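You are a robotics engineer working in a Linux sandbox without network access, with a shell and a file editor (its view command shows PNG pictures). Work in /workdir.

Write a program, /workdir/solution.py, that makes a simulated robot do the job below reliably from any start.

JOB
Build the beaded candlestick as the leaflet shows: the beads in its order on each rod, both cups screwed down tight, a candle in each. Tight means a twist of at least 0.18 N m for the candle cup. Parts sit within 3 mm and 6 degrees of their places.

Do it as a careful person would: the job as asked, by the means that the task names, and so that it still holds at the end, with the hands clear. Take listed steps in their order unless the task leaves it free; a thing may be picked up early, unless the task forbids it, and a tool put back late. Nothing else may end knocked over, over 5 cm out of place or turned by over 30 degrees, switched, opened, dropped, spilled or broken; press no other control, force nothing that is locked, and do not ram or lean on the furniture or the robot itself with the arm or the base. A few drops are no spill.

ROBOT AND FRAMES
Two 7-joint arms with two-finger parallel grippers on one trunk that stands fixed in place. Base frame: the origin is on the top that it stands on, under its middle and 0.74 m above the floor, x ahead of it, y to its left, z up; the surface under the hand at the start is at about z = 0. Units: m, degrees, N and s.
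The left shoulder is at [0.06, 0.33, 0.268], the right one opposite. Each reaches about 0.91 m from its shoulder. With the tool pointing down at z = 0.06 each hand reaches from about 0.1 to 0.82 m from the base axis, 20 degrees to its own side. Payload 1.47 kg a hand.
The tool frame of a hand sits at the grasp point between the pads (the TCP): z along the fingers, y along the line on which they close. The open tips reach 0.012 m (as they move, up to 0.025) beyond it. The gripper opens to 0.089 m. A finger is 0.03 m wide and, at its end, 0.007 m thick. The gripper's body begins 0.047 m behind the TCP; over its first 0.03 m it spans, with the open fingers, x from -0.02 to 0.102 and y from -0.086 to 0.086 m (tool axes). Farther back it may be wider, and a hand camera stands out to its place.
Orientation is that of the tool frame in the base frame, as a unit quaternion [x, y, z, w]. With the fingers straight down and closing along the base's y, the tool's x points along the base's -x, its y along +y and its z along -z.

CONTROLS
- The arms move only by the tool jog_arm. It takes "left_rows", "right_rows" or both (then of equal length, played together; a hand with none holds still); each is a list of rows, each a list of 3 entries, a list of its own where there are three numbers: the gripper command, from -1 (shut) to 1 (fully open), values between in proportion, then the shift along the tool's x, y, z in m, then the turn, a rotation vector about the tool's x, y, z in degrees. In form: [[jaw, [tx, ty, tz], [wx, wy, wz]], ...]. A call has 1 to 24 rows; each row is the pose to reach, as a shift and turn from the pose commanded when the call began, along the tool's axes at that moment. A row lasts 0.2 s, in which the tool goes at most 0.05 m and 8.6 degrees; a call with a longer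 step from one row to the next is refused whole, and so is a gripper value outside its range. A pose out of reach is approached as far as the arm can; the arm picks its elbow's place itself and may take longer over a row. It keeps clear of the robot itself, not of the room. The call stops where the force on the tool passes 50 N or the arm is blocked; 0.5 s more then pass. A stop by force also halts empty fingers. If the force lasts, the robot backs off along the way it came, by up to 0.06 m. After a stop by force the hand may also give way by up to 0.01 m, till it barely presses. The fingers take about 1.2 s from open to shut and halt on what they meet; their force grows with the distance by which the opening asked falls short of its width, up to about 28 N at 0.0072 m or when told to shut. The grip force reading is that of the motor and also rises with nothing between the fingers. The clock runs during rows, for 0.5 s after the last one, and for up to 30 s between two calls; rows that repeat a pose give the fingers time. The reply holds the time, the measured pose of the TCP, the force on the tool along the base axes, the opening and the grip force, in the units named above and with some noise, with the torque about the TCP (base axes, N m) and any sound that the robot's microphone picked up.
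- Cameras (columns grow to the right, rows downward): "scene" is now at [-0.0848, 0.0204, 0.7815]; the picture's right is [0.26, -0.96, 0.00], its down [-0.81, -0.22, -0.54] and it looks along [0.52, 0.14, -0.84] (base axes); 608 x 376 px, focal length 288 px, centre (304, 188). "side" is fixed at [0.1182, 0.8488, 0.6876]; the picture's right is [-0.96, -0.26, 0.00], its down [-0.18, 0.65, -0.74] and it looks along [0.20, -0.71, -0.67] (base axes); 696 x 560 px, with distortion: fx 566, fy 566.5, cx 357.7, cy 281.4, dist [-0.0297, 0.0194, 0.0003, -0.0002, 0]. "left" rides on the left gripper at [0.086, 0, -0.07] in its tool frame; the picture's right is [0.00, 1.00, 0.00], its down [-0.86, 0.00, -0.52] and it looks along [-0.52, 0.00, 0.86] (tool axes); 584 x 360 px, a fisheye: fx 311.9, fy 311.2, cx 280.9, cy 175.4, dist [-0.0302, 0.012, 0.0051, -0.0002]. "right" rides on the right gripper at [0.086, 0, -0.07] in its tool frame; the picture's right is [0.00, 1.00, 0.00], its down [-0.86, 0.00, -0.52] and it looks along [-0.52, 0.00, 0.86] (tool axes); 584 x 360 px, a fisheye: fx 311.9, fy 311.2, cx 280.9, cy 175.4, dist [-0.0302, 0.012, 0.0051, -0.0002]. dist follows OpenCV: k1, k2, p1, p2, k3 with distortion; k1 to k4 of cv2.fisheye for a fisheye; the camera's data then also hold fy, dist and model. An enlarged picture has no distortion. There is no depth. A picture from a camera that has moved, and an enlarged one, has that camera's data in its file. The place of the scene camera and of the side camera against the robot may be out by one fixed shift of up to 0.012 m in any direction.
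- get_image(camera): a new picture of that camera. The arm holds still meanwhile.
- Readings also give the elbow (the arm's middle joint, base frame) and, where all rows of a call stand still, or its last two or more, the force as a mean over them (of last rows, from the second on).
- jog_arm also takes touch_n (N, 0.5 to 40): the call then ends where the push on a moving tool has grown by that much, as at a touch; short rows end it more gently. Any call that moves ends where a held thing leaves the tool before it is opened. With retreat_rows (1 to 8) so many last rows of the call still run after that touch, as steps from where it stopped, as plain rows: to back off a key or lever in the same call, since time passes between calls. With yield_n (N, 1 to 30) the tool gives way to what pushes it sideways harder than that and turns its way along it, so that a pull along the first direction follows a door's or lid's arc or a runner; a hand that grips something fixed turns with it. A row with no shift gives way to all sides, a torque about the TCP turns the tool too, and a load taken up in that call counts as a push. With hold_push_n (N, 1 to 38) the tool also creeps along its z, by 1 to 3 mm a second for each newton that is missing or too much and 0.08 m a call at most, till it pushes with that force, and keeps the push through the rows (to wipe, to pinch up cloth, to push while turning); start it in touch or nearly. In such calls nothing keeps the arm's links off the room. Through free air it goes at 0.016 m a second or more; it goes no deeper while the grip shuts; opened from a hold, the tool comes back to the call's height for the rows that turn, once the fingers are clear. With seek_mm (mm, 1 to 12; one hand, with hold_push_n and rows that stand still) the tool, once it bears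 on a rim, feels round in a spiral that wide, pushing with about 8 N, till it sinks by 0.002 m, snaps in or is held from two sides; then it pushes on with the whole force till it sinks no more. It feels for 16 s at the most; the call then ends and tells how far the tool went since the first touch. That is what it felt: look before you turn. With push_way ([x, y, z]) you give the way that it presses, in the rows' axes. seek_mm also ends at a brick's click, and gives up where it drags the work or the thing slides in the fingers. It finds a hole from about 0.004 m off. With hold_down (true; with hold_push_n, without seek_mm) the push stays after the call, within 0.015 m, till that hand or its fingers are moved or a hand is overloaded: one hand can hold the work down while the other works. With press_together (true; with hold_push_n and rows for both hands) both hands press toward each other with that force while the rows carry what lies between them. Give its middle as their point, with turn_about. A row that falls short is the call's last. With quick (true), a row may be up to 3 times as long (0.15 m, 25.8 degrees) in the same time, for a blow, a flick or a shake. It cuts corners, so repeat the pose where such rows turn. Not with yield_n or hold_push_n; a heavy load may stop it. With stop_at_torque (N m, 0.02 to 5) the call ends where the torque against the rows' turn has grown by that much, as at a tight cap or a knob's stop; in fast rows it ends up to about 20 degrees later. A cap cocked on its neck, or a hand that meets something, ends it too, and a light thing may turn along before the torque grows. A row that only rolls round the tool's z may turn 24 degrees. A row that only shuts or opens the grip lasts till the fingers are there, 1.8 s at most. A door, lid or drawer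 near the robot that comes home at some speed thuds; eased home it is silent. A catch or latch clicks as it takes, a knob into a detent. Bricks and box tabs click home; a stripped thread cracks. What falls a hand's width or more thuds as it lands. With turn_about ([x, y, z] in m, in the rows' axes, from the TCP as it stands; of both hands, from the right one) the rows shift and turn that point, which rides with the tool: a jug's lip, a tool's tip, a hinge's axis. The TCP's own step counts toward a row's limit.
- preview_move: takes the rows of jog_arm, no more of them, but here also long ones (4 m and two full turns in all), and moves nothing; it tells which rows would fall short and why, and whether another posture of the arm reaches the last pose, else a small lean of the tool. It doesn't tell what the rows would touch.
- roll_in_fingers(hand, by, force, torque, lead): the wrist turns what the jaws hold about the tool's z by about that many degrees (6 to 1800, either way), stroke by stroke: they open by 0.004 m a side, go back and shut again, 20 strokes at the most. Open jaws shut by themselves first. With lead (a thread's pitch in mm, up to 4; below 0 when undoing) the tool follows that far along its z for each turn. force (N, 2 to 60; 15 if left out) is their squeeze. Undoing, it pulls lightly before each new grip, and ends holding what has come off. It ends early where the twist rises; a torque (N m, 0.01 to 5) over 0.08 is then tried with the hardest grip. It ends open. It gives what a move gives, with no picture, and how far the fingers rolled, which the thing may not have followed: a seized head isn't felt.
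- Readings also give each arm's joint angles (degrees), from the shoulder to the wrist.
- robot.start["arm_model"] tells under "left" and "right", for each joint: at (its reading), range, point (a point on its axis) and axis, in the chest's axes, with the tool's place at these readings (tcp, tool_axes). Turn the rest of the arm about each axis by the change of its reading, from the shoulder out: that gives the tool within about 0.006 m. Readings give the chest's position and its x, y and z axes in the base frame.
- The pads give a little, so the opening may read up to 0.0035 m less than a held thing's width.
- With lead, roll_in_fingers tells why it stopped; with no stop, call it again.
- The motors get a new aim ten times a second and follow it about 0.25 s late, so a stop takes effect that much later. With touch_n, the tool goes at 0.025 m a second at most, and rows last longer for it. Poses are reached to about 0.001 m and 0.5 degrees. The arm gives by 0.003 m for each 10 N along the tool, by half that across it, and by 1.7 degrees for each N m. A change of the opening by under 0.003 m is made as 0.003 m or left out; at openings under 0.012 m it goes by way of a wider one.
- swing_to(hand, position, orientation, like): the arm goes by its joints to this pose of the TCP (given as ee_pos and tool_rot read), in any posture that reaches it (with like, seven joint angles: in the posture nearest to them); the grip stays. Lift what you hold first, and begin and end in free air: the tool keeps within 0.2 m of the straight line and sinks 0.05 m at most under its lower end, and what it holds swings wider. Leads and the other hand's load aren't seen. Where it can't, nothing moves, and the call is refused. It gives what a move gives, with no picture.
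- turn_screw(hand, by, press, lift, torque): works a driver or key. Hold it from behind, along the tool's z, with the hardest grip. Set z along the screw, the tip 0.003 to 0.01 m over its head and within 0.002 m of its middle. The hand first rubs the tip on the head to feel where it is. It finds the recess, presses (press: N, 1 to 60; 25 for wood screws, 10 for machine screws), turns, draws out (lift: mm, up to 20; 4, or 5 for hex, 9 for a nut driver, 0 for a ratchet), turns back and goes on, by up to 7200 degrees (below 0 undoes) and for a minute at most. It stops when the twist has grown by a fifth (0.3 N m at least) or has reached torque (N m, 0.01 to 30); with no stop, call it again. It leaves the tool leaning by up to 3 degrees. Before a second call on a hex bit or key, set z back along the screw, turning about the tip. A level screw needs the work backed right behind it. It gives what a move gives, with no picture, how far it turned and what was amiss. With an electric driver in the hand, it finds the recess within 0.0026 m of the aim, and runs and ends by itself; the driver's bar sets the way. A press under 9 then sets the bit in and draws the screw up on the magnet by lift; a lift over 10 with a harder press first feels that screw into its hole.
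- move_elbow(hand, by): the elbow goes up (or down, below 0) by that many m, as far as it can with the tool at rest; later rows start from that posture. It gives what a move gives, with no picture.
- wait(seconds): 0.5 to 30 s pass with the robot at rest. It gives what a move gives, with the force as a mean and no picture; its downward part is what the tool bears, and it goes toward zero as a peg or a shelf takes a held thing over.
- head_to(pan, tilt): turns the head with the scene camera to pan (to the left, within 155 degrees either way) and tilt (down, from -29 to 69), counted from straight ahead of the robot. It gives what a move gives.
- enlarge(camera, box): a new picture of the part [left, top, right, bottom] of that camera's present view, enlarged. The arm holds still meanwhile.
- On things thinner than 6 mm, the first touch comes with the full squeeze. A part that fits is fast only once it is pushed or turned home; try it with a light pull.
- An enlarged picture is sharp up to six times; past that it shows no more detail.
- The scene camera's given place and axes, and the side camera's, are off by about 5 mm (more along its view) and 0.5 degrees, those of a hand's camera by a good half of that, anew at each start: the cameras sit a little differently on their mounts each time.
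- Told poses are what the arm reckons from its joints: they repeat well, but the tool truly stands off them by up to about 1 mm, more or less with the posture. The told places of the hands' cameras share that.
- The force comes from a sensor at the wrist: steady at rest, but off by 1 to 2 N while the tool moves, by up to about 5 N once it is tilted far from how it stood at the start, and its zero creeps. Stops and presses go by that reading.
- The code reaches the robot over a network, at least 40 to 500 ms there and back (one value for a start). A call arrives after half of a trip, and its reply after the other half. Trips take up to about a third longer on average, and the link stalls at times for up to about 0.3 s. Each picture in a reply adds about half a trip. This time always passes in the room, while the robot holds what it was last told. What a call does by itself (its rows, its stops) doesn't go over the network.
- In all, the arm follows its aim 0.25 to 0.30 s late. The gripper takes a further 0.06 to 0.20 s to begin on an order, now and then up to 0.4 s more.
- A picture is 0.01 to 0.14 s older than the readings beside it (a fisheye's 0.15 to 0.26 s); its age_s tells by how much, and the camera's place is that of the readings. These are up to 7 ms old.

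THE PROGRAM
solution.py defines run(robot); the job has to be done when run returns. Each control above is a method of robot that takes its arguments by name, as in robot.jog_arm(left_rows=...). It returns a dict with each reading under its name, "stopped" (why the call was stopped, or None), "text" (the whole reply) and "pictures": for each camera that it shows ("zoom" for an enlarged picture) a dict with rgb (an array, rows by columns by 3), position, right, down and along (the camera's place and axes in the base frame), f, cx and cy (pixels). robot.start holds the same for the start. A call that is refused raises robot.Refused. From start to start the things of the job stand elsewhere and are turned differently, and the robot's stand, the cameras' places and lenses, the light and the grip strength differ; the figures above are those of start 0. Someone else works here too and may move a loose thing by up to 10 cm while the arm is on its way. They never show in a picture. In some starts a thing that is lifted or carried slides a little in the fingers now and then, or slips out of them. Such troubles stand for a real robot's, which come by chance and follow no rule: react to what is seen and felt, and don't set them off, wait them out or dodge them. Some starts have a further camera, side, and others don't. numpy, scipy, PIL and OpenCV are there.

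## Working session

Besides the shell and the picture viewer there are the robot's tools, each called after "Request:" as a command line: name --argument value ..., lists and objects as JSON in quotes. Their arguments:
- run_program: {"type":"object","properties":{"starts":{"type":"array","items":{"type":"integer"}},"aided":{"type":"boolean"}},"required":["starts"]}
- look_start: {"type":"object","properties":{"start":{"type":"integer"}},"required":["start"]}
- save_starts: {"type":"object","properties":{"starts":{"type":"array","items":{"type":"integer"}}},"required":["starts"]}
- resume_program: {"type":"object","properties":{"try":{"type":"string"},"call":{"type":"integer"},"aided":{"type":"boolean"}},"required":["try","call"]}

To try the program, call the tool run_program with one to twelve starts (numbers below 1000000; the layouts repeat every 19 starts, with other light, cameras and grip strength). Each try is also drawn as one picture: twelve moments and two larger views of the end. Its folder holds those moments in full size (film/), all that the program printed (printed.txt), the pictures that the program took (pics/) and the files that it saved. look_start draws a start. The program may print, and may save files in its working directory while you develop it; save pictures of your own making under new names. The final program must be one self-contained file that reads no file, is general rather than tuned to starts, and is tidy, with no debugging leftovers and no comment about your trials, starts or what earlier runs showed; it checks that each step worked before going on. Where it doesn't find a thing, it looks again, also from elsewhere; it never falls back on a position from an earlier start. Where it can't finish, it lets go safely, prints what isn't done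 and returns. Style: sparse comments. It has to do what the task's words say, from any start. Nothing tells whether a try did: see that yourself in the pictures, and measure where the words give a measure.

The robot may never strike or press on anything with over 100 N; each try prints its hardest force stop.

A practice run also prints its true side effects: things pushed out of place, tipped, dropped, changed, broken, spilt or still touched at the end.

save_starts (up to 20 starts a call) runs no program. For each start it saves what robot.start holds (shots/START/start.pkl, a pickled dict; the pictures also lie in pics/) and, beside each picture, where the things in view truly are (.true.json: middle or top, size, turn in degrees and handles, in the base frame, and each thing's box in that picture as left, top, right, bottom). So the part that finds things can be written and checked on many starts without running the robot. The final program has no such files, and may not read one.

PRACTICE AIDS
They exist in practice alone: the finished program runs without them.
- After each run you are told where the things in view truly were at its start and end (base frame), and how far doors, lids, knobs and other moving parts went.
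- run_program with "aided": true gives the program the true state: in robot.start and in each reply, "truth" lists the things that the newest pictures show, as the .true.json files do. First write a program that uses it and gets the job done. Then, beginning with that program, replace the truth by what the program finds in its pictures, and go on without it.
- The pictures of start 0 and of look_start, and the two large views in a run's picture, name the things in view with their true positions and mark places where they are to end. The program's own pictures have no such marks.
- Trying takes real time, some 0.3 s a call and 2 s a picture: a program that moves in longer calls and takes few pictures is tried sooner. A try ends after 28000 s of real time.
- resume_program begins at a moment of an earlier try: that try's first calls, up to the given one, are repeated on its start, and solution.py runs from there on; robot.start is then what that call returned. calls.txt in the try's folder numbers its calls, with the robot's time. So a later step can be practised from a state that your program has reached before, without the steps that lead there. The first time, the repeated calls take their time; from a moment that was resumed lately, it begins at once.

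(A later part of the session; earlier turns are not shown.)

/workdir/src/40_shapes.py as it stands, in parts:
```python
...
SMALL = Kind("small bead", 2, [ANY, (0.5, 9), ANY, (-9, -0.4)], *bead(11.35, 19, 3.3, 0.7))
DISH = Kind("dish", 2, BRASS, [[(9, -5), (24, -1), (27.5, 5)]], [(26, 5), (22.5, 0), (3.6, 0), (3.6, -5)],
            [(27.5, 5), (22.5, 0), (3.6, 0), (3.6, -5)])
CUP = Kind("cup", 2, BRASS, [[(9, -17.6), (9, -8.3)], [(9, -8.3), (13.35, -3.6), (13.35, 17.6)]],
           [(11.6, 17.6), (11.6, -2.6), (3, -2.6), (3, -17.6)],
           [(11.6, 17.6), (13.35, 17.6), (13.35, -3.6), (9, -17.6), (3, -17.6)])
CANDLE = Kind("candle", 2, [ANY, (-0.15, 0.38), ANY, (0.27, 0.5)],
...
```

```bash
cd /workdir && cat src/45_find.py src/50_rig.py
```

```text
# ---------------------------------------------------------------- finding things

BOARD_HALF, BOARD_TOP = (0.095, 0.13), 0.009
PLATE_HALF, PLATE_TOP = (0.09, 0.0375), 0.014
CELL = 0.0025
TABLE = np.moveaxis(np.mgrid[0.02:0.62:CELL, -0.5:0.74:CELL, 0:1][..., 0], 0, -1)


def wall_place(views, across, along, axis):
    """Where the grey top gives way to a warmer wall, or None."""
    points = np.zeros((len(across), len(along), 3))
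    points[..., axis], points[..., 1 - axis] = across[:, None], along
    values = np.hstack([np.where(v.shows(points), sample(v.tones(1.0), v.project(points))[..., 1:].sum(-1), np.nan)
                        for v in views])
    known = np.isfinite(values).sum(1) > 8
    if known.sum() < 24:
        return None
    rise = np.convolve(np.nanmedian(values[known], 1), np.repeat([1, -1], 10) / 10, "valid")
    return across[known][rise.argmax() + 10] if rise.max() > 0.03 else None


def side_wall(views):
    return wall_place(views, np.arange(-0.38, -0.68, -0.002), np.arange(0.2, 0.55, 0.004), 1)


def back_wall(views, side):
    return wall_place(views, np.arange(0.5, 0.86, 0.002), np.r_[side + 0.05:side + 0.36:0.004, 0.56:0.72:0.004], 0)


def find_leaflet(views, near, span, step):
    """The middle and yaw of the leaflet's front edge, by the paper being brighter than what lies round it."""
    side, rise = np.array([0, Room.LEAFLET_HALF, 0]), 0.6 * Room.LEAFLET_RISE
    points, ways = segments(np.array([(side + rise, side), (side, -side), (-side, rise - side)]), 0.012)
    inward = 0.8 * step * np.cross(unit(np.cross(rise, side)), ways)
    shifts = np.mgrid[-span[0]:span[0]:step, -span[1]:span[1]:step, 0:1].reshape(3, -1).T
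    views = [view for view in views if view.shows(near + points).any()]
    found = []
    for yaw in np.radians(np.arange(-8, 8.1, 1.0)):
        pairs = near + shifts[:, None, None] + np.array([points + inward, points - inward]) @ about(2, yaw).T
        total, seen = 0.0, 8
        for view in views:
            shown, bright = view.shows(pairs).all(1), sample(view.tones(1.5), view.project(pairs))[..., 0]
            total, seen = total + (shown * np.tanh(5 * (bright[:, 0] - bright[:, 1]))).sum(1), seen + shown.sum(1)
        score = total / seen - 1.2 * np.linalg.norm(shifts, axis=1) - 0.3 * abs(yaw)
        found.append((score.max(), near + shifts[score.argmax()], yaw))
    return max(found, key=lambda guess: guess[0])[1:]


def level_map(views, z, value):
    """The mean over the views of value(view, points) on the table's grid at heights z, and how many views show each cell."""
    points = TABLE + np.multiply.outer(z + 0 * TABLE[..., 0], UP)
    total, seen = np.zeros(TABLE.shape[:2], complex), np.zeros(TABLE.shape[:2])
    for view in views:
        shown = view.shows(points)
        if shown.any():
            total[shown] += value(view, points[shown])
            seen += shown
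    return total / np.maximum(seen, 1), seen


def slab_guesses(views, half, top, taken, count):
    """The best places for a flat box's outline, by edges that don't belong to the slabs already taken."""
    def lines(view, points):
        blur = view.blur_for(view.at * (1, 1, 0), 0.001)
        strengths = [view.edge(*view.normals(points, about(2, a)[:, 0]), blur) for a in np.arange(4) * np.pi / 4]
        field = np.dot(np.transpose(strengths), (1, 1j, -1, -1j))
        return field / (np.abs(field) + 0.06)

    field, _ = level_map(views, top, lines)
    for slab in taken:
        field[slab.outside(TABLE) < 0.006] = 0
    reach = int(np.hypot(*half) / CELL) + 2
    yaws, scores = np.radians(np.arange(-90, 90, 2.0)), []
    for yaw in yaws:
        points, ways = Slab((0, 0), yaw, half, top).rim(CELL / 2)
        kernel = np.zeros((2 * reach + 1,) * 2, np.float32)
        np.add.at(kernel, tuple(np.round(points[:, :2] / CELL).astype(int).T + reach), np.round((ways @ about(2, yaw))[:, 0] ** 2) * 2 - 1)
        scores.append(cv2.filter2D(np.float32((field * np.exp(-2j * yaw)).real), -1, kernel / len(points), borderType=cv2.BORDER_CONSTANT))
    scores, slabs = np.array(scores), []
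    for _ in range(count):
        k, i, j = np.unravel_index(scores.argmax(), scores.shape)
        slabs.append(fit_slab(views, Slab(TABLE[i, j, :2], yaws[k], half, top), (0.003, 0.002, 0.0012)))
        slabs[-1].score = scores[k, i, j]
        scores[:, slabs[-1].outside(TABLE) < 0.6 * min(half)] = 0
    return slabs


def fit_slab(views, slab, reaches):
    points, ways = Slab((0, 0), 0, slab.half, slab.top).rim(0.004)

    def outline(view, at, R):
        rim = at + points @ R.T
        facing = (np.cross(ways, UP) @ R.T * (view.at - rim)).sum(1) > 0
        return rim - np.outer(facing, slab.top * UP), ways @ R.T

    fit = Fit(views, outline, np.r_[slab.middle, 0], about(2, slab.yaw), (0.004, 0.004, 1e-4, 1e-4, 1e-4, 0.04),
              reaches, (0.0005, 0.001))
    return Slab(fit.at[:2], math.atan2(fit.R[1, 0], fit.R[0, 0]), slab.half, slab.top)


def ground(slabs, points):
    """The height of what lies under the points."""
    return np.max([0 * points[..., 0]] + [slab.top * (slab.outside(points) < 0) for slab in slabs], 0)


def directions(tilts, step):
    """Unit vectors at the given tilts from the vertical, about a step apart (degrees)."""
    found = []
    for tilt in np.radians(tilts):
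        yaws = np.linspace(0, 2 * np.pi, max(round(360 * math.sin(tilt) / step), 1), endpoint=False)
        found.append(about(2, yaws) @ (math.sin(tilt), 0, math.cos(tilt)))
    return np.vstack(found)


def likely_axes(kind):
    if kind.is_bead:
        axes = directions((0, 45, 90), 40)
        return axes[(axes[:, 2] > 0.1) | (axes[:, 1] > -0.01)]
    return {DISH: directions((0, 24, 180), 18), CUP: directions((0, 90, 180), 24), CANDLE: directions((0, 90), 12)}[kind]


def resting_height(kind, slabs, at, axis):
    hull = kind.hull @ frame_on(axis).T
    return (ground(slabs, at[..., None, :] + hull) - hull[:, 2]).max(-1)


def colour_match(kind, view, points):
    tone = sample(view.tones(2.2), view.project(points)) - view.grey
    tone = np.concatenate([tone, tone[..., 2:] - tone[..., 1:2]], -1)
    inside = np.minimum(tone - kind.colour[:, 0], kind.colour[:, 1] - tone) / (0.3, 0.1, 0.1, 0.08)
    return np.clip(inside.min(-1) + 0.5, 0, 1)


def colour_share(kind, views, at, axis):
    """How much of a part's body has its kind's colour."""
    heights = np.linspace(kind.bottom, -kind.bottom, 7)[1:-1]
    radii = 0.72 * np.interp(heights, *kind.outer.T[::-1])
    points = at + circles(np.column_stack([radii, heights]), 10)[0] @ frame_on(axis).T
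    return (sum((colour_match(kind, view, points) * view.shows(points)).sum() for view in views)
            / (sum(view.shows(points).sum() for view in views) + 5))


def pose_scores(shape, views, at, axes, size):
    """For n poses, the length of outline that lies on edges less that which doesn't, and the share that does."""
    total, found, seen = np.zeros((3, len(at)))
    for view in views:
        rows = np.flatnonzero(np.abs(view.project(at) - view.middle).max(1) < 0.56 * view.rgb.shape[1])
        for part in np.array_split(rows, len(rows) // 3000 + 1) if len(rows) else ():
            points, ways, length = shape.edges(view, at[part], axes[part])
            uv, normal = view.normals(points, ways)
            strength, shown = view.edge(uv, normal, view.blur_for(at[part[0]], size)), sample(view.open, uv, True)
            support = (shown * strength / (strength + 0.15)).mean(-1)
            total[part] += length * (support - 0.25 * shown.mean(-1))
            found[part] += support
            seen[part] += shown.mean(-1)
    return total / (seen + 0.5), found / (seen + 0.15)


class Part:
    def __init__(self, kind, at, axis, edges=0.0, colour=0.0):
        self.kind, self.at, self.axis, self.edges, self.colour = kind, at, axis, edges, colour
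        self.balls = kind.balls(at, axis)
        self.failures = 0

    @property
    def score(self):
        return self.edges * min(self.colour / 0.5, 1) ** 0.7


def locate(kind, views, slabs, at, axes, span, slack):
    """The part that rests near a place, with its axis near one of the given ones."""
    views = [view for view in views if view.shows(at + kind.hull).any()] or views[:1]
    shifts = span / 2 * np.mgrid[-2:3, -2:3, 0:1].reshape(3, -1).T
    places = np.array([(at + shifts) * (1, 1, 0) + np.outer(resting_height(kind, slabs, at + shifts, axis), UP) for axis in axes])
    coarse, _ = pose_scores(kind, views, places.reshape(-1, 3), np.repeat(axes, len(shifts), 0), max(span / 4, 0.0008))
    coarse, fits = coarse.reshape(len(axes), -1), []
    for _ in range(min(3, len(axes))):
        k, i = np.unravel_index(coarse.argmax(), coarse.shape)
        fit = Fit(views, kind.outline, places[k, i], frame_on(axes[k]), [0.003, 0.003, 0.001] + [0.25] * 3,
                  (0.002, 0.0014, 0.001, 0.0007), slack)
        length = np.mean([kind.edges(view, fit.at, fit.R[:, 2])[2] for view, _ in fit.shifts])
        fits.append((length * (fit.share - 0.3), fit))
        alike = axes @ axes[k]
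        coarse[(np.abs(alike) if kind.is_bead else alike) > 0.9] = -1
    fit = max(fits, key=lambda pair: pair[0])[1]
    return Part(kind, fit.at, fit.R[:, 2], fit.share, colour_share(kind, views, fit.at, fit.R[:, 2]))


def nearby_axes(kind, axis):
    if kind.is_bead:
        return directions(np.arange(0, 91, 22.5), 22.5)
    axes = directions((0, 12, 24), 12) @ frame_on(axis).T
    return axes if kind is DISH else np.vstack([axes[:7], -axes[:7]])


def candidates(kind, views, slabs, free, count):
    """The most likely parts of a kind on the free cells of the table's grid."""
    cells, places, axes, cues = [], [], [], {}
    for axis in likely_axes(kind):
        level = 0.01 if kind.is_bead else round(float(kind.depth_below(axis)), 2)
        if level not in cues:
            cue, _ = level_map(views, ground(slabs, TABLE) + level, lambda view, points: colour_match(kind, view, points))
            cues[level] = cv2.GaussianBlur(cue.real, (0, 0), 0.3 * kind.radius / CELL)
        cue = cues[level] * free
        spots = (cue > 0.22) & (cue > 0.6 * cv2.dilate(cue, np.ones((9, 9))))
        at = TABLE[spots] + np.multiply.outer(ground(slabs, TABLE[spots]) + kind.depth_below(axis), UP)
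        cells.append(cue[spots])
        places.append(at)
        axes.append(axis + 0 * at)
    cues, places, axes = (np.concatenate(values) for values in (cells, places, axes))
    score = pose_scores(kind, views, places, axes, 0.0012)[0] * np.minimum(cues, 0.6)
    found = []
    while len(found) < count and len(score) and score.max() > 0:
        best = score.argmax()
        found.append(locate(kind, views, slabs, places[best], nearby_axes(kind, axes[best]), 0.003, (0.0007, 0.004)))
        score[np.linalg.norm((places - places[best])[:, :2], axis=1) < 1.1 * kind.radius] = 0
    return found


def overlap(a, b):
    """Whether two parts would take up the same room."""
    cores = [part.at + np.linspace(-1, 1, 7)[:, None] * part.axis * max(part.kind.height / 2 - 0.008, 0) for part in (a, b)]
    apart = np.linalg.norm((cores[0][:, None] - cores[1])[..., :2], axis=2).min()
    return apart < 0.65 * (a.kind.radius + b.kind.radius)


def find_parts(views, slabs, free, wanted):
    """Up to the wanted number of each kind, the surest first."""
    def busy(view, points):
        xx, _, yy = sample(view.contrast(view.blur_for(view.at * (1, 1, 0), 0.0012)), view.project(points)).T
        return (xx + yy) / (xx + yy + 0.15 ** 2)

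    edges, _ = level_map(views, ground(slabs, TABLE) + 0.01, busy)
    near_edges = {kind: cv2.GaussianBlur(edges.real, (0, 0), 0.7 * kind.radius / CELL) > 0.12 for kind in KINDS}
    guesses = [part for kind, count in wanted.items() if count
               for part in candidates(kind, views, slabs, free & near_edges[kind], count + 3)]
    parts = []
    for part in sorted(guesses, key=lambda part: -part.score):
        if (part.score > 0.2 and sum(p.kind is part.kind for p in parts) < wanted[part.kind]
                and not any(overlap(part, p) for p in parts)):
            parts.append(part)
    return parts, guesses


def set_grey(views):
    """Takes each view's exposure from its median, and each camera's colour cast from the bare table."""
    grid, casts = TABLE[20:180:4, ::4], {}
    for camera in {view.camera for view in views}:
        tone = np.vstack([sample(v.tones(1.5), v.project(grid))[v.shows(grid)] for v in views if v.camera == camera])
        tone = tone[tone[:, 0] < 5.45]
        casts[camera] = np.median(tone[tone[:, 2] <= np.median(tone[:, 2])], 0)[1:]
    return casts


# ---------------------------------------------------------------- moving and looking

HANDS = ("left", "right")


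class Trouble(Exception):
    """A step didn't work; the caller looks again and tries another way."""


def other(hand):
    return HANDS[hand == "left"]


class Rig:
    """The robot, with the poses and openings that it was last told."""

    def __init__(self, robot):
        self.robot, self.state = robot, robot.start
        self.aim = {hand: self.pose(hand) for hand in HANDS}
        self.opening = {hand: self.width(hand) for hand in HANDS}
        self.offset = {camera: np.zeros(6) for camera in HANDS + ("scene",)}
        self.rng = np.random.default_rng(0)

    def call(self, name, **arguments):
        try:
            reply = getattr(self.robot, name)(**arguments)
        except self.robot.Refused as refusal:
            raise Trouble(f"{name} was refused: {refusal}") from None
        if "left_ee_pos" in reply:
            self.state = reply
        return reply

    def pose(self, hand):
        return np.array(self.state[hand + "_ee_pos"]), Rotation.from_quat(self.state[hand + "_tool_rot"]).as_matrix()

    def joints(self, hand):
        return np.radians(self.state[hand + "_joint angles"])

    def width(self, hand):
        return self.state[hand + "_gripper_width"]

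    def force(self, hand):
        return np.array(self.state[hand + "_contact_force"])

    def balls(self, hand):
        return whole_arm_balls(hand, self.joints(hand), self.width(hand))

    def jaw(self, hand):
        return float(np.clip(2 * self.opening[hand] / FULL_OPEN - 1, -1, 1))

    def grip(self, hand, opening):
        self.opening[hand] = min(opening, FULL_OPEN)
        self.call("jog_arm", **{hand + "_rows": [[self.jaw(hand), [0, 0, 0], [0, 0, 0]]] * 2})
        return self.width(hand)

    def line(self, hand, p, R=None, speed=0.15, **options):
        """A straight move of the tool; returns why it was stopped, or None."""
        R = self.aim[hand][1] if R is None else R
        while True:
            p0, R0 = self.aim[hand]
            shift, turn = R0.T @ (p - p0), Rotation.from_matrix(R0.T @ R).as_rotvec(degrees=True)
            count = int(max(np.linalg.norm(shift) / (0.2 * speed), np.linalg.norm(turn) / 7.5)) + 1
            shares = [min(i / count, 1) for i in range(1, min(count + 1, 24) + 1)]
            rows = [[self.jaw(hand), (shift * s).tolist(), (turn * s).tolist()] for s in shares]
            reply = self.call("jog_arm", **{hand + "_rows": rows}, **options)
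            share = shares[-1]
            self.aim[hand] = p0 + share * (p - p0), R0 @ Rotation.from_rotvec(turn * share, degrees=True).as_matrix()
            missed = np.linalg.norm(self.pose(hand)[0] - self.aim[hand][0]) > 0.005
            if reply["stopped"] or missed:
                self.aim[hand] = self.pose(hand)
                return reply["stopped"] or "the arm fell short"
            if share == 1:
                return None

    def swing(self, space, goal, boxes):
        hand = space.hand
        route = joint_route(space, self.joints(hand), goal, boxes, self.rng)
        if route is None:
            raise Trouble("no clear way for the arm")
        legs = list(zip(route, route[1:]))
        while legs:
            a, b = legs.pop(0)
            origins, axes = link_frames(hand, np.linspace(a, b, 9))
            tcp = origins[6]
            if (np.linalg.norm(tcp - np.linspace(tcp[0], tcp[-1], 9), axis=1).max() > 0.08
                    or tcp[:, 2].min() < tcp[[0, -1], 2].min() - 0.02):
                legs[:0] = [(a, (a + b) / 2), ((a + b) / 2, b)]
                continue
            reply = self.call("swing_to", hand=hand, position=tcp[-1].tolist(), like=np.degrees(b).tolist(),
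                              orientation=Rotation.from_matrix(axes[6][-1]).as_quat().tolist())
            self.aim[hand] = tcp[-1], axes[6][-1]
            elbows = link_frames(hand, np.array([b, self.joints(hand)]))[0][2]
            if reply["stopped"] or np.linalg.norm(elbows[0] - elbows[1]) > 0.04 or abs(self.joints(hand)[5] - b[5]) > 0.3:
                self.aim[hand] = self.pose(hand)
                raise Trouble(f"the swing went astray: {reply['stopped']}")

    def enlarge(self, camera, box):
        reply = self.call("enlarge", camera=camera, box=[int(round(edge)) for edge in box])
        view = View(reply["pictures"]["zoom"], self.offset[camera])
        view.camera = camera
        view.hide_balls(TRUNK_BALLS - (0, 0, 0, 0.003))
        for hand in HANDS:
            view.hide_balls(self.balls(hand)[:(BALL_LINK <= 4).sum() if hand == camera else None])
        if camera in HANDS:
            view.width = self.width(camera)
            view.hide_hand(view.width)
        return view

    def look(self, hand, point, radius):
        """An enlarged picture of the ball round a point."""
        pixel, distance = fisheye_pixel(*self.pose(hand), point)
        half = max(312 * radius / distance, 44)
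        pixel = np.clip(pixel, 12, np.subtract(FISHEYE_SIZE, 12))
        return self.enlarge(hand, np.r_[np.maximum(pixel - half, 0), np.minimum(pixel + half, FISHEYE_SIZE)])


def fisheye_pixel(p, R, point):
    c = MOUNT_AXES @ ((point - p) @ R - MOUNT_AT)
    angle = math.atan2(math.hypot(c[0], c[1]), c[2])
    return (281, 175) + 312 * angle * (1 - 0.025 * angle ** 2) * unit(c[:2]), np.linalg.norm(c)
```

```bash
cd /workdir && cat dev/build.sh dev/rec.py dev/common.py dev/e_survey.py dev/src.py dev/sv.py dev/t5.py dev/t7.py dev/truth.py dev/mont.py
```

```text
#!/bin/bash
cd /workdir; cat src/*.py dev/rec.py dev/common.py ${1:-dev/e.py} > solution.py; python3 -c "import ast;ast.parse(open('solution.py').read())"

# ---- dev recorder
import pickle, time, sys, traceback
class Rec:
    def __init__(s,robot):
        s.robot=robot; s.start=robot.start; s.Refused=robot.Refused; s.f=open('calls.pkl','wb'); s.n=0; s.txt=open('log.txt','w'); s.t0=time.time()
        s.dump('start',{},robot.start)
    def dump(s,name,k,r):
        r=dict(r); r['pictures']={c:{a:(cv2.imencode('.webp',b[...,::-1],[cv2.IMWRITE_WEBP_QUALITY,97])[1].tobytes() if a=='rgb' else b) for a,b in p.items()} for c,p in r.get('pictures',{}).items()}
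        pickle.dump((name,k,r),s.f); s.f.flush()
    def __getattr__(s,name):
        def f(**k):
            s.n+=1
            try: r=getattr(s.robot,name)(**k)
            except s.Refused as e:
                s.dump(name,k,{'refused':str(e)}); note('REFUSED',name,e); raise
            s.dump(name,k,r)
            if r.get('stopped'): note('stopped',name,r['stopped'][:110])
            for l in r['text'].split('\n'):
                if any(w in l for w in('sound','leant','hear','left the','thud','crack','click')): note('TEXT',l[:200])
            return r
        return f
REC=None
def note(*a):
    if REC: print('[%d %.0fs]'%(REC.n,time.time()-REC.t0),*a,file=REC.txt,flush=True)
    else: print(*a)
np.set_printoptions(precision=4,suppress=True,linewidth=200)

class Ex:
    def __init__(s,robot,room=None,things=None,slabs=()):
        global REC
        REC=Rec(robot); s.rig=Rig(REC); s.room=room or Room(-0.517,0.741,(0.518,-0.04,0.378)); s.slabs=list(slabs)
        s.things=np.zeros((0,4)) if things is None else np.array(things)
    def space(s,h): return Space(h,s.room,s.slabs,s.things,s.rig.balls(other(h)))
    def goto(s,h,poses):
        rig=s.rig; sp=s.space(h); B=hand_boxes(rig.width(h)); c=[]
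        for p,R,pen in poses:
            p=np.array(p,float)
            if sp.hand_gap(p[None],R[None],B)[0]<0.004: continue
            Q,cost=ranked_postures(sp,p,R,B,rig.joints(h))
            if len(Q): c.append((cost[0]+pen,Q[0]))
        c.sort(key=lambda a:a[0])
        for cost,q in c[:4]:
            try: rig.swing(sp,q,B); return True
            except Trouble as e: note(e)
        note('FAILED goto',h,len(c)); raise Trouble('goto')
    def park(s,h):
        g=1 if h=='left' else -1
        s.goto(h,[(np.array([x,g*y,z]),tool_down(yaw,t),3*(0.45-z)+3*(0.42-y)) for x in(0.2,0.26) for y in (0.3,0.35,0.42) for z in(0.3,0.42) for yaw in(0,60*g,-60*g) for t in(0,25)])
    def say(s,h,tag=''):
        r=s.rig.state; note(tag,'t',r['t'],h,r[h+'_ee_pos'],'F',r[h+'_contact_force'],'T',r[h+'_wrist_torque'],'w',r[h+'_gripper_width'],r[h+'_finger_force'],r['stopped'])
    def extra(s):
        note('   |'.join(l for l in s.rig.state['text'].split('\n') if not l.startswith(('left_','right_','chest','head pan','t:'))))
    def inhand(s,h,z=0.018,rad=0.03):
        p,R=s.rig.pose(h); return s.rig.look(h,p+R@[0,0,z],rad)
def run(robot):
    x=Ex(robot); rig=x.rig
    rig.call('head_to',pan=8,tilt=60)
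    sv=rig.enlarge('scene',[60,40,548,342])
    room,ok=find_room([sv]); note('room',room.side_wall,room.back_wall,room.leaflet,ok)
    room.side_wall+=0.015; x.room=room
    x.things=np.array([(a,y,0.1,0.09) for a in np.arange(0.15,0.5,0.05) for y in np.arange(0,0.3,0.05)])
    def station(h,c,yaws=(90,-90)):
        poses=[]
        for yaw in yaws:
            for d in(0,15,-15,30,-30):
                R=tool_down(yaw+d,-16); poses.append((np.array(c)-R@MOUNT_AT,R,abs(d)*0.03))
        try: return x.goto(h,poses)
        except Trouble: return False
    def fingers(h):
        for w in(0.089,0.03):
            rig.grip(h,w); p,R=rig.pose(h)
            for s in((1,-1) if w>0.05 else (0,)):
                rig.look(h,p+R@[0,s*(w/2+0.003),tip_reach(w)-0.016],0.03)
        rig.grip(h,0.089)
    x.park('right')
    for h,ys in(('left',(0.62,0.52,0.42,0.32,0.22,0.12)),('right',(0.02,-0.08,-0.18,-0.28,-0.36))):
        first=True
        for i,y in enumerate(ys):
            if not station(h,[0.31+0.05*(-1)**i,y,0.38]): continue
            if first: fingers(h); first=False
            for b in([85,0,290,205],[272,0,477,205]): rig.enlarge(h,b)
        if h=='right':
            if station(h,[0.33,-0.28,0.42],(-90,)): rig.enlarge(h,[90,0,470,200])
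        x.park(h)
import glob,sys
sys.path.insert(0,'/workdir/dev')
for _f in sorted(glob.glob('/workdir/src/*.py')): exec(compile(open(_f).read(),_f,'exec'))
import pickle,time
from mont import mont
from truth import truth
np.set_printoptions(precision=4,suppress=True,linewidth=200)
def calls(run):
    out=[]
    with open(f'/workdir/runs/{run}/calls.pkl','rb') as f:
        while True:
            try: out.append(pickle.load(f))
            except EOFError: return out
def decode(p):
    p=dict(p); p['rgb']=cv2.imdecode(np.frombuffer(p['rgb'],np.uint8),1)[...,::-1].copy(); return p
def views_of(run,offsets=None):
    """(call index, camera, box, View, state) for each enlarge of a recorded run."""
    class Fake:
        Refused=Exception
    C=calls(run); f=Fake(); f.start=C[0][2]; rig=Rig(f); out=[]
    if offsets: rig.offset.update(offsets)
    for i,(n,k,r) in enumerate(C):
        if 'left_ee_pos' in r: rig.state=r
        if n=='enlarge' and 'refused' not in r:
            f.enlarge=lambda **kk: {'pictures':{'zoom':decode(r['pictures']['zoom'])}}
            v=rig.enlarge(k['camera'],k['box']); v.index=i; v.box=k['box']; v.state=rig.state; out.append(v)
    return out
def ortho(views,x0,x1,y0,y1,res,z):
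    X,Y=np.meshgrid(np.arange(x1,x0,-res),np.arange(y1,y0,-res),indexing='ij'); P=np.stack([X,Y,0*X+z],-1)
    best=np.full(X.shape,-1.); img=np.zeros(X.shape+(3,),np.uint8)
    for v in views:
        w=np.where(v.shows(P),unit(v.at-P)[...,2],-2); m=w>best; img[m]=sample(v.rgb,v.project(P))[m]; best=np.maximum(best,w)
    return img[...,::-1].copy()
from src import *
import os
OFFS=pickle.load(open('/workdir/dev/offs.pkl','rb'))
def survey(s):
    V=views_of(f'015_start{s}',{h:OFFS[s,h] for h in HANDS})
    return V,[v for v in V if v.box[1]==0 and v.box[3]==205]
def scatter(groups,xr,yr,size=600,title=''):
    im=np.full((size,size,3),255,np.uint8)
    f=lambda p:(int((p[0]-xr[0])/(xr[1]-xr[0])*size),int((yr[1]-p[1])/(yr[1]-yr[0])*size))
    for a in np.arange(-3,3,0.2):
        cv2.line(im,f((a,yr[0])),f((a,yr[1])),(230,230,230)); cv2.line(im,f((xr[0],a)),f((xr[1],a)),(230,230,230))
        cv2.putText(im,'%.1f'%a,(f((a,0))[0]-8,size-3),0,0.35,(0,0,0)); cv2.putText(im,'%.1f'%a,(0,f((0,a))[1]+3),0,0.35,(0,0,0))
    for col,P in groups:
        for p in P: cv2.circle(im,f(p),1,col,-1)
    cv2.putText(im,title,(40,15),0,0.5,(0,0,0)); return im
def draw(v,shape,at,axis,half=None,size=150,text=''):
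    c=v.project(at); half=half or 1.5*shape.size*v.scale(at); k=size/2/half
    M=np.array([[k,0,size/2-k*c[0]],[0,k,size/2-k*c[1]]]); im=cv2.warpAffine(v.rgb[...,::-1].copy(),M,(size,size),flags=cv2.INTER_CUBIC)
    for p in v.project(shape.edges(v,at,axis)[0])@M[:,:2].T+M[:,2]: cv2.circle(im,tuple(int(a*8) for a in p),6,(255,0,255),-1,cv2.LINE_AA,3)
    for i,t in enumerate(text.split('\n')): cv2.putText(im,t,(2,11+11*i),0,0.36,(255,0,0),1,cv2.LINE_AA)
    return im
def bestview(T,at): return max(T,key=lambda v:v.shows(at+0.015*CORNERS).sum()+unit(v.at-at)[2]*0.5)
NAME={'spacer':SPACER,'round':ROUND,'disc':DISC,'barrel':BARREL,'small':SMALL,'drip':DISH,'beeswax':CANDLE}
from sv import *
W=pickle.load(open('dev/worlds.pkl','rb')); ims=[]
for s in map(int,sys.argv[1:]):
    V,T=survey(s); room,B,P=W[s]; t0=time.time()
    lf=find_leaflet(T,room.leaflet,(0.03,0.03),0.003); room=Room(room.side_wall,room.back_wall,*lf)
    for v in T: v.hide_room(room)
    casts=set_grey(T)
    for v in T: v.grey[1:]=casts[v.camera]
    free=(room.gap(TABLE)>0.005)
    for y in(-0.05,0.05): free&=np.linalg.norm((TABLE-P.world((y,0),0))[...,:2],axis=-1)>0.018
    t1=time.time(); parts,guesses=find_parts(T,B+[P],free,{k:k.count for k in KINDS})
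    print(s,'leaflet',lf[0][:2],np.degrees(lf[1]).round(),'%.1fs %.1fs'%(t1-t0,time.time()-t1),len(parts))
    for k in KINDS:
        line=''
        for p in sorted([g for g in guesses if g.kind is k],key=lambda g:-g.score):
            tr=[t for t in truth(s) if NAME.get(t['name'].split()[0]) is k and np.linalg.norm(p.at-t['centre'])<0.01]
            line+=' %s%.2f/%.2f'%('*' if p in parts else '',p.edges,p.colour)
            if tr:
                tl=np.degrees(np.arccos(abs(p.axis[2]))); tt=min(tr[0]['tilt'],180-tr[0]['tilt'])
                line+='(%.1f %+.1f %.0f)'%(np.linalg.norm((p.at-tr[0]['centre'])[:2])*1000,(p.at[2]-tr[0]['centre'][2])*1000,tl-tt)
            if p in parts and not k.is_bead or (k is CUP and p.score>0.2) or (p in parts and tr and tt>5): ims.append(draw(bestview(T,p.at),k,p.at,p.axis,size=170,text='%d %s\n%.2f'%(s,k.name,p.score)))
        print('  ',k.name[:6].ljust(6),line)
mont(ims,'view/a.png',10,170)
from sv import *
o17=pickle.load(open('dev/offs17.pkl','rb'))
I={}
for run in('009','010','011','012','014'):
    for v in views_of(run+'_start0',o17): I[run,v.index]=v; v.open[:]=1
S=np.array([0.3947,0.0718,0]); Y=np.array([0,0,-1.])
D=[(DISH,I['010',107].in_hand(),[0,0,0.013],Y),(DISH,I['010',113],S+[0,0,0.117],UP),(DISH,I['009',44],[0.336,-0.239,0.014],UP),
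 (CUP,I['012',11],S+[0,0,0.152],UP),(CUP,I['012',24],S+[0,0,0.147],UP),(CANDLE,I['014',7].in_hand(),[0,0,0.02],Y)]
ims=[]
for k,v,at,ax in D:
    at=np.array(at); g=at+np.mgrid[-0.012:0.0121:0.0007,-0.012:0.0121:0.0007].reshape(2,-1).T@frame_on(unit(v.at-at)).T[:2]
    sc,_=pose_scores(k,[v],g,ax+0*g,0.0005)
    f=Fit([v],k.outline,at,frame_on(ax),[0.004]*3+[0.02]*3,(0.001,0.0007,0.0005,0.0003),start=g[sc.argmax()])
    ims.append(draw(v,k,f.at,f.R[:,2],size=600,half=1.1*k.size*v.scale(at),text='%.2f %s'%(f.share,((f.at-at)*1000).round(1))))
mont(ims,'view/a.png',3,600)
import json,glob,sys
def truth(s):
    T={}
    for f in glob.glob(f'/workdir/shots/{s}/pics/*.true.json'):
        for t in json.load(open(f))['things']:
            T[(t['name'],tuple(t['centre']))]=t
    return [T[k] for k in sorted(T)]
if __name__=='__main__':
    for s in sys.argv[1:]:
        print('---',s)
        for t in truth(s):
            print(t['name'],t['centre'],t['size'],t['yaw'],t['tilt'],t['foot_top_z'],{k:v for k,v in t.items() if k not in('name','centre','size','yaw','tilt','foot_top_z','box')} or '')
import sys,cv2,numpy as np,os
def mont(files,out,cols=3,w=584,label=True):
    ims=[]
    for f in files:
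        im=cv2.imread(f) if isinstance(f,str) else f
        s=w/im.shape[1]
        im=cv2.resize(im,None,fx=s,fy=s,interpolation=cv2.INTER_AREA if s<1 else cv2.INTER_CUBIC)[:, :w]
        if label and isinstance(f,str): cv2.putText(im,os.path.basename(f)[:-4],(3,14),0,0.5,(0,255,255),1,cv2.LINE_AA)
        ims.append(im)
    rows=[]
    for i in range(0,len(ims),cols):
        r=ims[i:i+cols]; h=max(a.shape[0] for a in r)
        row=np.zeros((h,w*cols,3),np.uint8)
        for j,a in enumerate(r): row[:a.shape[0],j*w:j*w+a.shape[1]]=a
        rows.append(row)
    cv2.imwrite(out,np.vstack(rows))
if __name__=='__main__':
    mont(sys.argv[4:],sys.argv[1],int(sys.argv[2]),int(sys.argv[3]))
```

```bash
cd /workdir && ls runs runs/015_start0 | head -80; cat dev/t3.py dev/t4.py dev/e_stack.py; du -sh runs; df -h . | tail -1
```

```text
runs:
002_start1
003_start0
004_start0
005_start0
006_start0
007_start0
008_start1
008_start16
009_start0
010_start0
011_start0
012_start0
013_start0
014_start0
015_start0
015_start1
015_start2
015_start3
015_start4
015_start5
015_start6
015_start7
015_start8
015_start9
016_start0
017_start0

runs/015_start0:
calls.pkl
calls.txt
film
film.png
log.txt
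pics
printed.txt
solution.py
from src import *
from scipy.optimize import least_squares
offs=pickle.load(open('dev/offs17.pkl','rb'))
V=views_of('017_start0',offs); V=[v for v in V if v.f>1900]
TIP=Shape([[(2.87,-12),(2.87,-1.4),(1.95,0)]],[(0,0),(0,-12)],[(1.95,0)])
ims=[];obs=[]
for v in V:
    at=np.array([0.2975,0.0897,0.172])
    g=np.mgrid[-0.006:0.006:0.0004,-0.006:0.006:0.0004].reshape(2,-1).T@v.axes[:2]
    sup,_=edge_support([v],lambda w:TIP.edges(w,at+g,UP)[:2],0.0003)
    f=Fit([v],TIP.outline,at+g[sup.argmax()],np.eye(3),[0.001]*3+[1e-5]*3,(0.0008,0.0005,0.0003,0.0002))
    obs.append(v.project(f.at)); im=v.rgb[...,::-1].copy()
    for p in v.project(TIP.outline(v,f.at,f.R)[0]): cv2.circle(im,tuple(int(a*8) for a in p),6,(0,0,255),-1,cv2.LINE_AA,3)
    c=obs[-1].astype(int); im=cv2.getRectSubPix(im,(260,260),tuple(obs[-1]-[0,30])); cv2.putText(im,'%.2f'%f.share,(3,14),0,0.5,(255,0,0)); ims.append(im)
mont(ims,'view/a.png',8,230)
obs=np.array(obs)
for mode in('fixed','shift','all'):
  for h in HANDS:
    ids=[i for i,v in enumerate(V) if v.camera==h]
    def res(x):
        o=offs[h].copy()
        if mode!='fixed': o[:3]+=x[3:6]@MOUNT_AXES.T
        if mode=='all': o[3:]+=x[6:9]
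        r=[]
        for i in ids: V[i].correct(o); r.append((V[i].project(x[:3])-obs[i])/V[i].scale(x[:3])*1000)
        return np.r_[np.ravel(r),x[3:6]*20,x[6:]*100]
    s=least_squares(res,np.r_[0.298,0.09,0.172,np.zeros(6)],x_scale=1e-3)
    cov=np.linalg.inv(s.jac.T@s.jac)*s.fun.std()**2
    print(mode,h,(s.x*1000).round(2),'rms %.2f'%s.fun[:-6].std(),(np.sqrt(np.diag(cov))*1000).round(2)[:6])
    if mode=='shift': print(s.fun[:-6].reshape(-1,2).T.round(2))
from sv import *
ims=[];W=pickle.load(open('dev/worlds.pkl','rb'))
for s in range(10):
    V,T=survey(s); room=W[s][0]
    for v in T: v.hide_room(room)
    t1=time.time()
    B=slab_guesses(T,BOARD_HALF,BOARD_TOP,[],3); P=slab_guesses(T,PLATE_HALF,PLATE_TOP,B[:2],2)
    tb=[t for t in truth(s) if t['name'].startswith('candlest')][0]
    print(s,'%.1fs'%(time.time()-t1),*['[%s %.1f sc %.2f]'%(b.middle,np.degrees(b.yaw),b.score) for b in B+P],tb['centre'][:2],tb['yaw'])
    W[s]=(room,B[:2],P[0])
pickle.dump(W,open('dev/worlds.pkl','wb'))
def run(robot):
    T,S=np.array([0.2965,0.0908,0.172]),np.array([0.3947,0.0718,0.136])
    x=Ex(robot,things=[(*r[:2],z,0.008) for r in(T,S) for z in np.arange(0.02,r[2],0.008)]+[(0.471,0.442,0.06,0.03)]); rig=x.rig
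    x.park('right')
    top=[0.017]
    def carry(h,c,dia,H,yaw,lift=0.0015,final=False,slide=0.05):
        c=np.array(c); foot=c[2]-H/2; R=tool_down(yaw)
        rig.grip(h,dia+0.011); z=foot+lift+max(tip_reach(dia),tip_reach(dia+0.011))
        x.goto(h,[([c[0],c[1],0.13],R,0)])
        rig.line(h,np.array([c[0],c[1],z+0.012])); note(rig.line(h,np.array([c[0],c[1],z]),touch_n=3))
        z=rig.pose(h)[0][2]; rig.grip(h,0); x.say(h,'gripped')
        rig.line(h,np.array([c[0],c[1],0.15])); under=z-foot
        x.goto(h,[(S+[0,0,under+0.03],R,0)]); x.inhand(h,0.03,0.04)
        rig.line(h,S+[0,0,under+0.004])
        depth=min(slide,S[2]-top[0]-0.002)
        if final: return under
        note('ins',rig.line(h,S+[0,0,under-depth],touch_n=4)); x.say(h); x.inhand(h,0.02,0.04)
        if rig.state['stopped']:
            rig.call('jog_arm',**{h+'_rows':[[rig.jaw(h),[0,0,0],[0,0,0]]]*3},hold_push_n=8,seek_mm=4); x.say(h); x.extra(); rig.aim[h]=rig.pose(h)
        rig.grip(h,dia+0.011); top[0]+=H
        rig.line(h,S+[0,0,0.08]); x.inhand(h,0.08,0.04)
    carry('left',[0.335,0.394,0.015],0.019,0.012,-60); 
    x.park('left')
    carry('right',[0.367,-0.11,0.023],0.024,0.028,60); x.park('right')
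    carry('left',[0.282,0.374,0.006],0.026,0.012,-90)
    carry('left',[0.352,0.218,0.0095],0.023,0.019,-60)
    carry('left',[0.428,0.182,0.012],0.028,0.024,-20); x.park('left')
    carry('right',[0.418,-0.193,0.015],0.019,0.012,90)
    carry('right',[0.336,-0.239,0.014],0.055,0.010,0)
    u=carry('right',[0.403,-0.239,0.027],0.028,0.036,0,lift=0.016,final=True); note('under',u)
    note('cup',rig.line('right',S+[0,0,u-0.012],touch_n=3)); x.say('right'); x.inhand('right',0.025,0.04)
    rig.grip('left',0.089)
    R=tool_down(-90,-50); x.goto('left',[(S+[0,0.13,0.03],R,0)]); rig.look('left',S,0.04); rig.look('left',S*[1,1,0.55],0.08)
425M	runs
/dev/vda        252G  2.1G   80G   3% /
```

```bash
cd /workdir && python3 - <<'E'
s=open('src/40_shapes.py').read()
s=s.replace('''[(26, 5), (22.5, 0), (3.6, 0), (3.6, -5)],
            [(27.5, 5), (22.5, 0), (3.6, 0), (3.6, -5)])''','''[(25.9, 5), (23, 0), (3.55, 0), (3.55, -5)],
            [(27.5, 5), (25.9, 5), (23, 0), (3.55, 0), (3.55, -5), (9, -5)])''')
s=s.replace('''[(11.6, 17.6), (11.6, -2.6), (3, -2.6), (3, -17.6)],
           [(11.6, 17.6), (13.35, 17.6),''','''[(12.1, 17.6), (11, 16.2), (11, -2.6), (3, -2.6), (3, -17.6)],
           [(13.35, 17.6), (11, 16.2),''')
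open('src/40_shapes.py','w').write(s)
E
python3 dev/t7.py; cp view/a.png view/b.png; (python3 dev/t5.py 0 1 2 3 4 > /tmp/a.txt; cp view/a.png view/c.png) ; cat /tmp/a.txt
```

```text
0 leaflet [0.521 0.173] -1.0 0.9s 20.8s 20
   round   *0.71/0.97(2.1 -1.1 1) *0.66/0.93(1.4 -0.7 4) *0.62/0.93(1.8 -0.6 5)
   small   *0.56/0.96(3.3 -1.4 0) *0.54/0.97(3.4 -0.9 7)
   barrel  *0.71/0.83(2.1 -0.9 4) *0.68/0.59(1.6 -0.4 2) 0.31/0.28 0.29/0.24 0.23/0.28
   spacer  *0.66/0.82(2.8 +2.5 25) *0.66/0.87(2.8 -0.7 2) *0.57/0.90(2.1 -0.4 8) *0.51/0.84 0.24/0.83 0.23/0.36 0.32/0.02
   disc b  *0.87/0.93(3.4 +1.6 2) *0.85/0.97(2.5 -0.4 1) *0.68/0.96(2.9 -0.9 2) 0.42/0.42 0.29/0.57 0.25/0.45
   dish    *0.61/0.59 *0.69/0.37(1.8 +0.3 1) 0.19/0.61 0.17/0.42
   cup     *0.48/0.95 *0.46/0.94 0.23/0.46 0.28/0.25 0.16/0.60
   candle  *0.76/0.95(2.4 -0.6 0) *0.65/0.81 0.23/0.33 0.27/0.14 0.14/0.29
1 leaflet [0.434 0.174] -1.0 0.8s 27.1s 20
   round   *0.76/0.98(1.8 -0.9 1) *0.76/0.97(0.7 -0.9 3) *0.70/0.89(0.8 -0.8 2)
   small   *0.61/0.94(1.7 -1.5 1) *0.49/0.96(2.1 -2.0 -68)
   barrel  *0.76/0.72(0.6 -0.5 2) *0.56/0.91(1.6 +1.6 -20) 0.25/0.67 0.19/0.57 0.33/0.13
   spacer  *0.75/0.97(2.2 +0.2 -6) *0.62/0.88 *0.62/0.92(2.0 -0.5 5) *0.57/0.88(1.0 -0.4 3) 0.30/0.45 0.40/0.04 0.36/0.04
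   disc b  *0.82/0.97(1.9 -0.4 2) *0.82/0.85(2.1 -0.2 -0) *0.70/0.97(1.6 -0.3 0) 0.26/0.74 0.27/0.46 0.26/0.48
   dish    *0.58/0.97(1.7 +0.1 0) *0.63/0.45 0.16/0.44 0.15/0.46 0.14/0.15
   cup     *0.66/0.97 *0.64/0.90 0.23/0.93 0.26/0.39 0.17/0.94
   candle  *0.70/0.93 *0.69/0.83(1.5 -0.8 0) 0.54/0.77 0.49/0.82 0.38/0.70
2 leaflet [0.416 0.171] 1.0 0.9s 23.1s 20
   round   *0.73/0.93(0.2 -1.2 3) *0.62/0.92(0.5 -0.7 2) *0.61/0.94(2.0 -0.7 4)
   small   *0.62/0.97(1.7 -1.8 4) *0.58/0.97(1.0 -0.1 7)
   barrel  *0.72/0.77(0.6 -0.3 1) *0.68/0.66(0.7 -0.5 1) 0.29/0.11
   spacer  *0.63/0.82(0.4 +0.3 4) *0.57/0.90(1.6 -0.3 7) *0.57/0.86 *0.56/0.87(2.0 +0.8 8) 0.39/0.94(4.6 +3.4 72) 0.40/0.24 0.21/0.85
   disc b  *0.76/0.97(1.5 -0.9 1) *0.71/0.93(1.4 -0.7 2) *0.70/0.97(1.6 -1.1 1) 0.34/0.55 0.27/0.59 0.26/0.64
   dish    *0.73/0.49 *0.72/0.44(1.6 -0.1 1) 0.17/0.47 0.16/0.59
   cup     *0.64/0.90 *0.60/0.84 0.21/0.59 0.41/0.15 0.27/0.18
   candle  *0.76/0.87(1.4 -1.2 0) *0.65/0.93 0.51/0.77 0.44/0.92 0.40/0.74
3 leaflet [0.466 0.116] 0.0 0.8s 25.1s 20
   round   *0.67/0.78(0.6 -0.9 3) *0.66/0.97(2.3 -0.8 5) *0.58/0.96(0.7 -1.2 4)
   small   *0.63/0.83(0.9 -1.1 7) *0.58/0.96(0.7 -1.7 5)
   barrel  *0.55/0.60(2.6 -0.5 2) *0.54/0.65(2.3 -0.6 2) 0.34/0.23 0.41/0.17 0.22/0.13
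   spacer  *0.60/0.85(0.6 -0.4 2) *0.48/0.72(1.0 -0.2 -5) *0.47/0.85 *0.38/0.62(2.3 +3.8 52) 0.23/0.47 0.13/0.80 0.09/0.79
   disc b  *0.82/0.97(0.5 -1.3 1) *0.71/0.97(0.1 -1.4 0) *0.65/0.97(0.3 -0.7 3) 0.34/0.61 0.32/0.62 0.33/0.21
   dish    *0.44/0.49 *0.41/0.43(2.7 +0.2 3) 0.21/0.44 0.14/0.42
   cup     *0.62/0.84 0.35/0.53 *0.28/0.66 0.29/0.22 0.28/0.15
   candle  *0.65/0.76 *0.43/0.89(1.7 -0.2 1) 0.23/0.46 0.22/0.29 0.16/0.32
4 leaflet [0.434 0.153] -1.0 0.8s 21.0s 20
   round   *0.75/0.93(0.3 -1.1 3) *0.69/0.93(0.5 -0.8 2) *0.68/0.97(0.7 +0.1 10)
   small   *0.67/0.91(0.3 -1.1 5) *0.64/0.97(0.6 -0.3 3)
   barrel  *0.76/0.74(0.6 +0.1 1) *0.75/0.70(1.0 -0.2 0) 0.36/0.22
   spacer  *0.66/0.90(0.6 -0.2 5) *0.63/0.88 *0.63/0.83(0.3 -0.6 3) *0.62/0.85(0.5 -0.2 7) 0.31/0.63 0.22/0.62 0.46/0.16
   disc b  *0.83/0.66(0.9 -0.6 -0) *0.81/0.96(0.9 +0.7 -1) *0.75/0.97(1.0 -0.7 1) 0.35/0.54 0.31/0.65 0.32/0.46
   dish    *0.82/0.62(0.6 -0.3 1) *0.80/0.40 0.22/0.60 0.14/0.21
   cup     *0.43/0.58 *0.38/0.69 0.38/0.73 0.25/0.61 0.21/0.68
   candle  *0.77/0.92 *0.76/0.96(0.6 +0.1 -1) 0.40/0.89 0.36/0.81(8.8 +4.6 -2) 0.24/0.65
```

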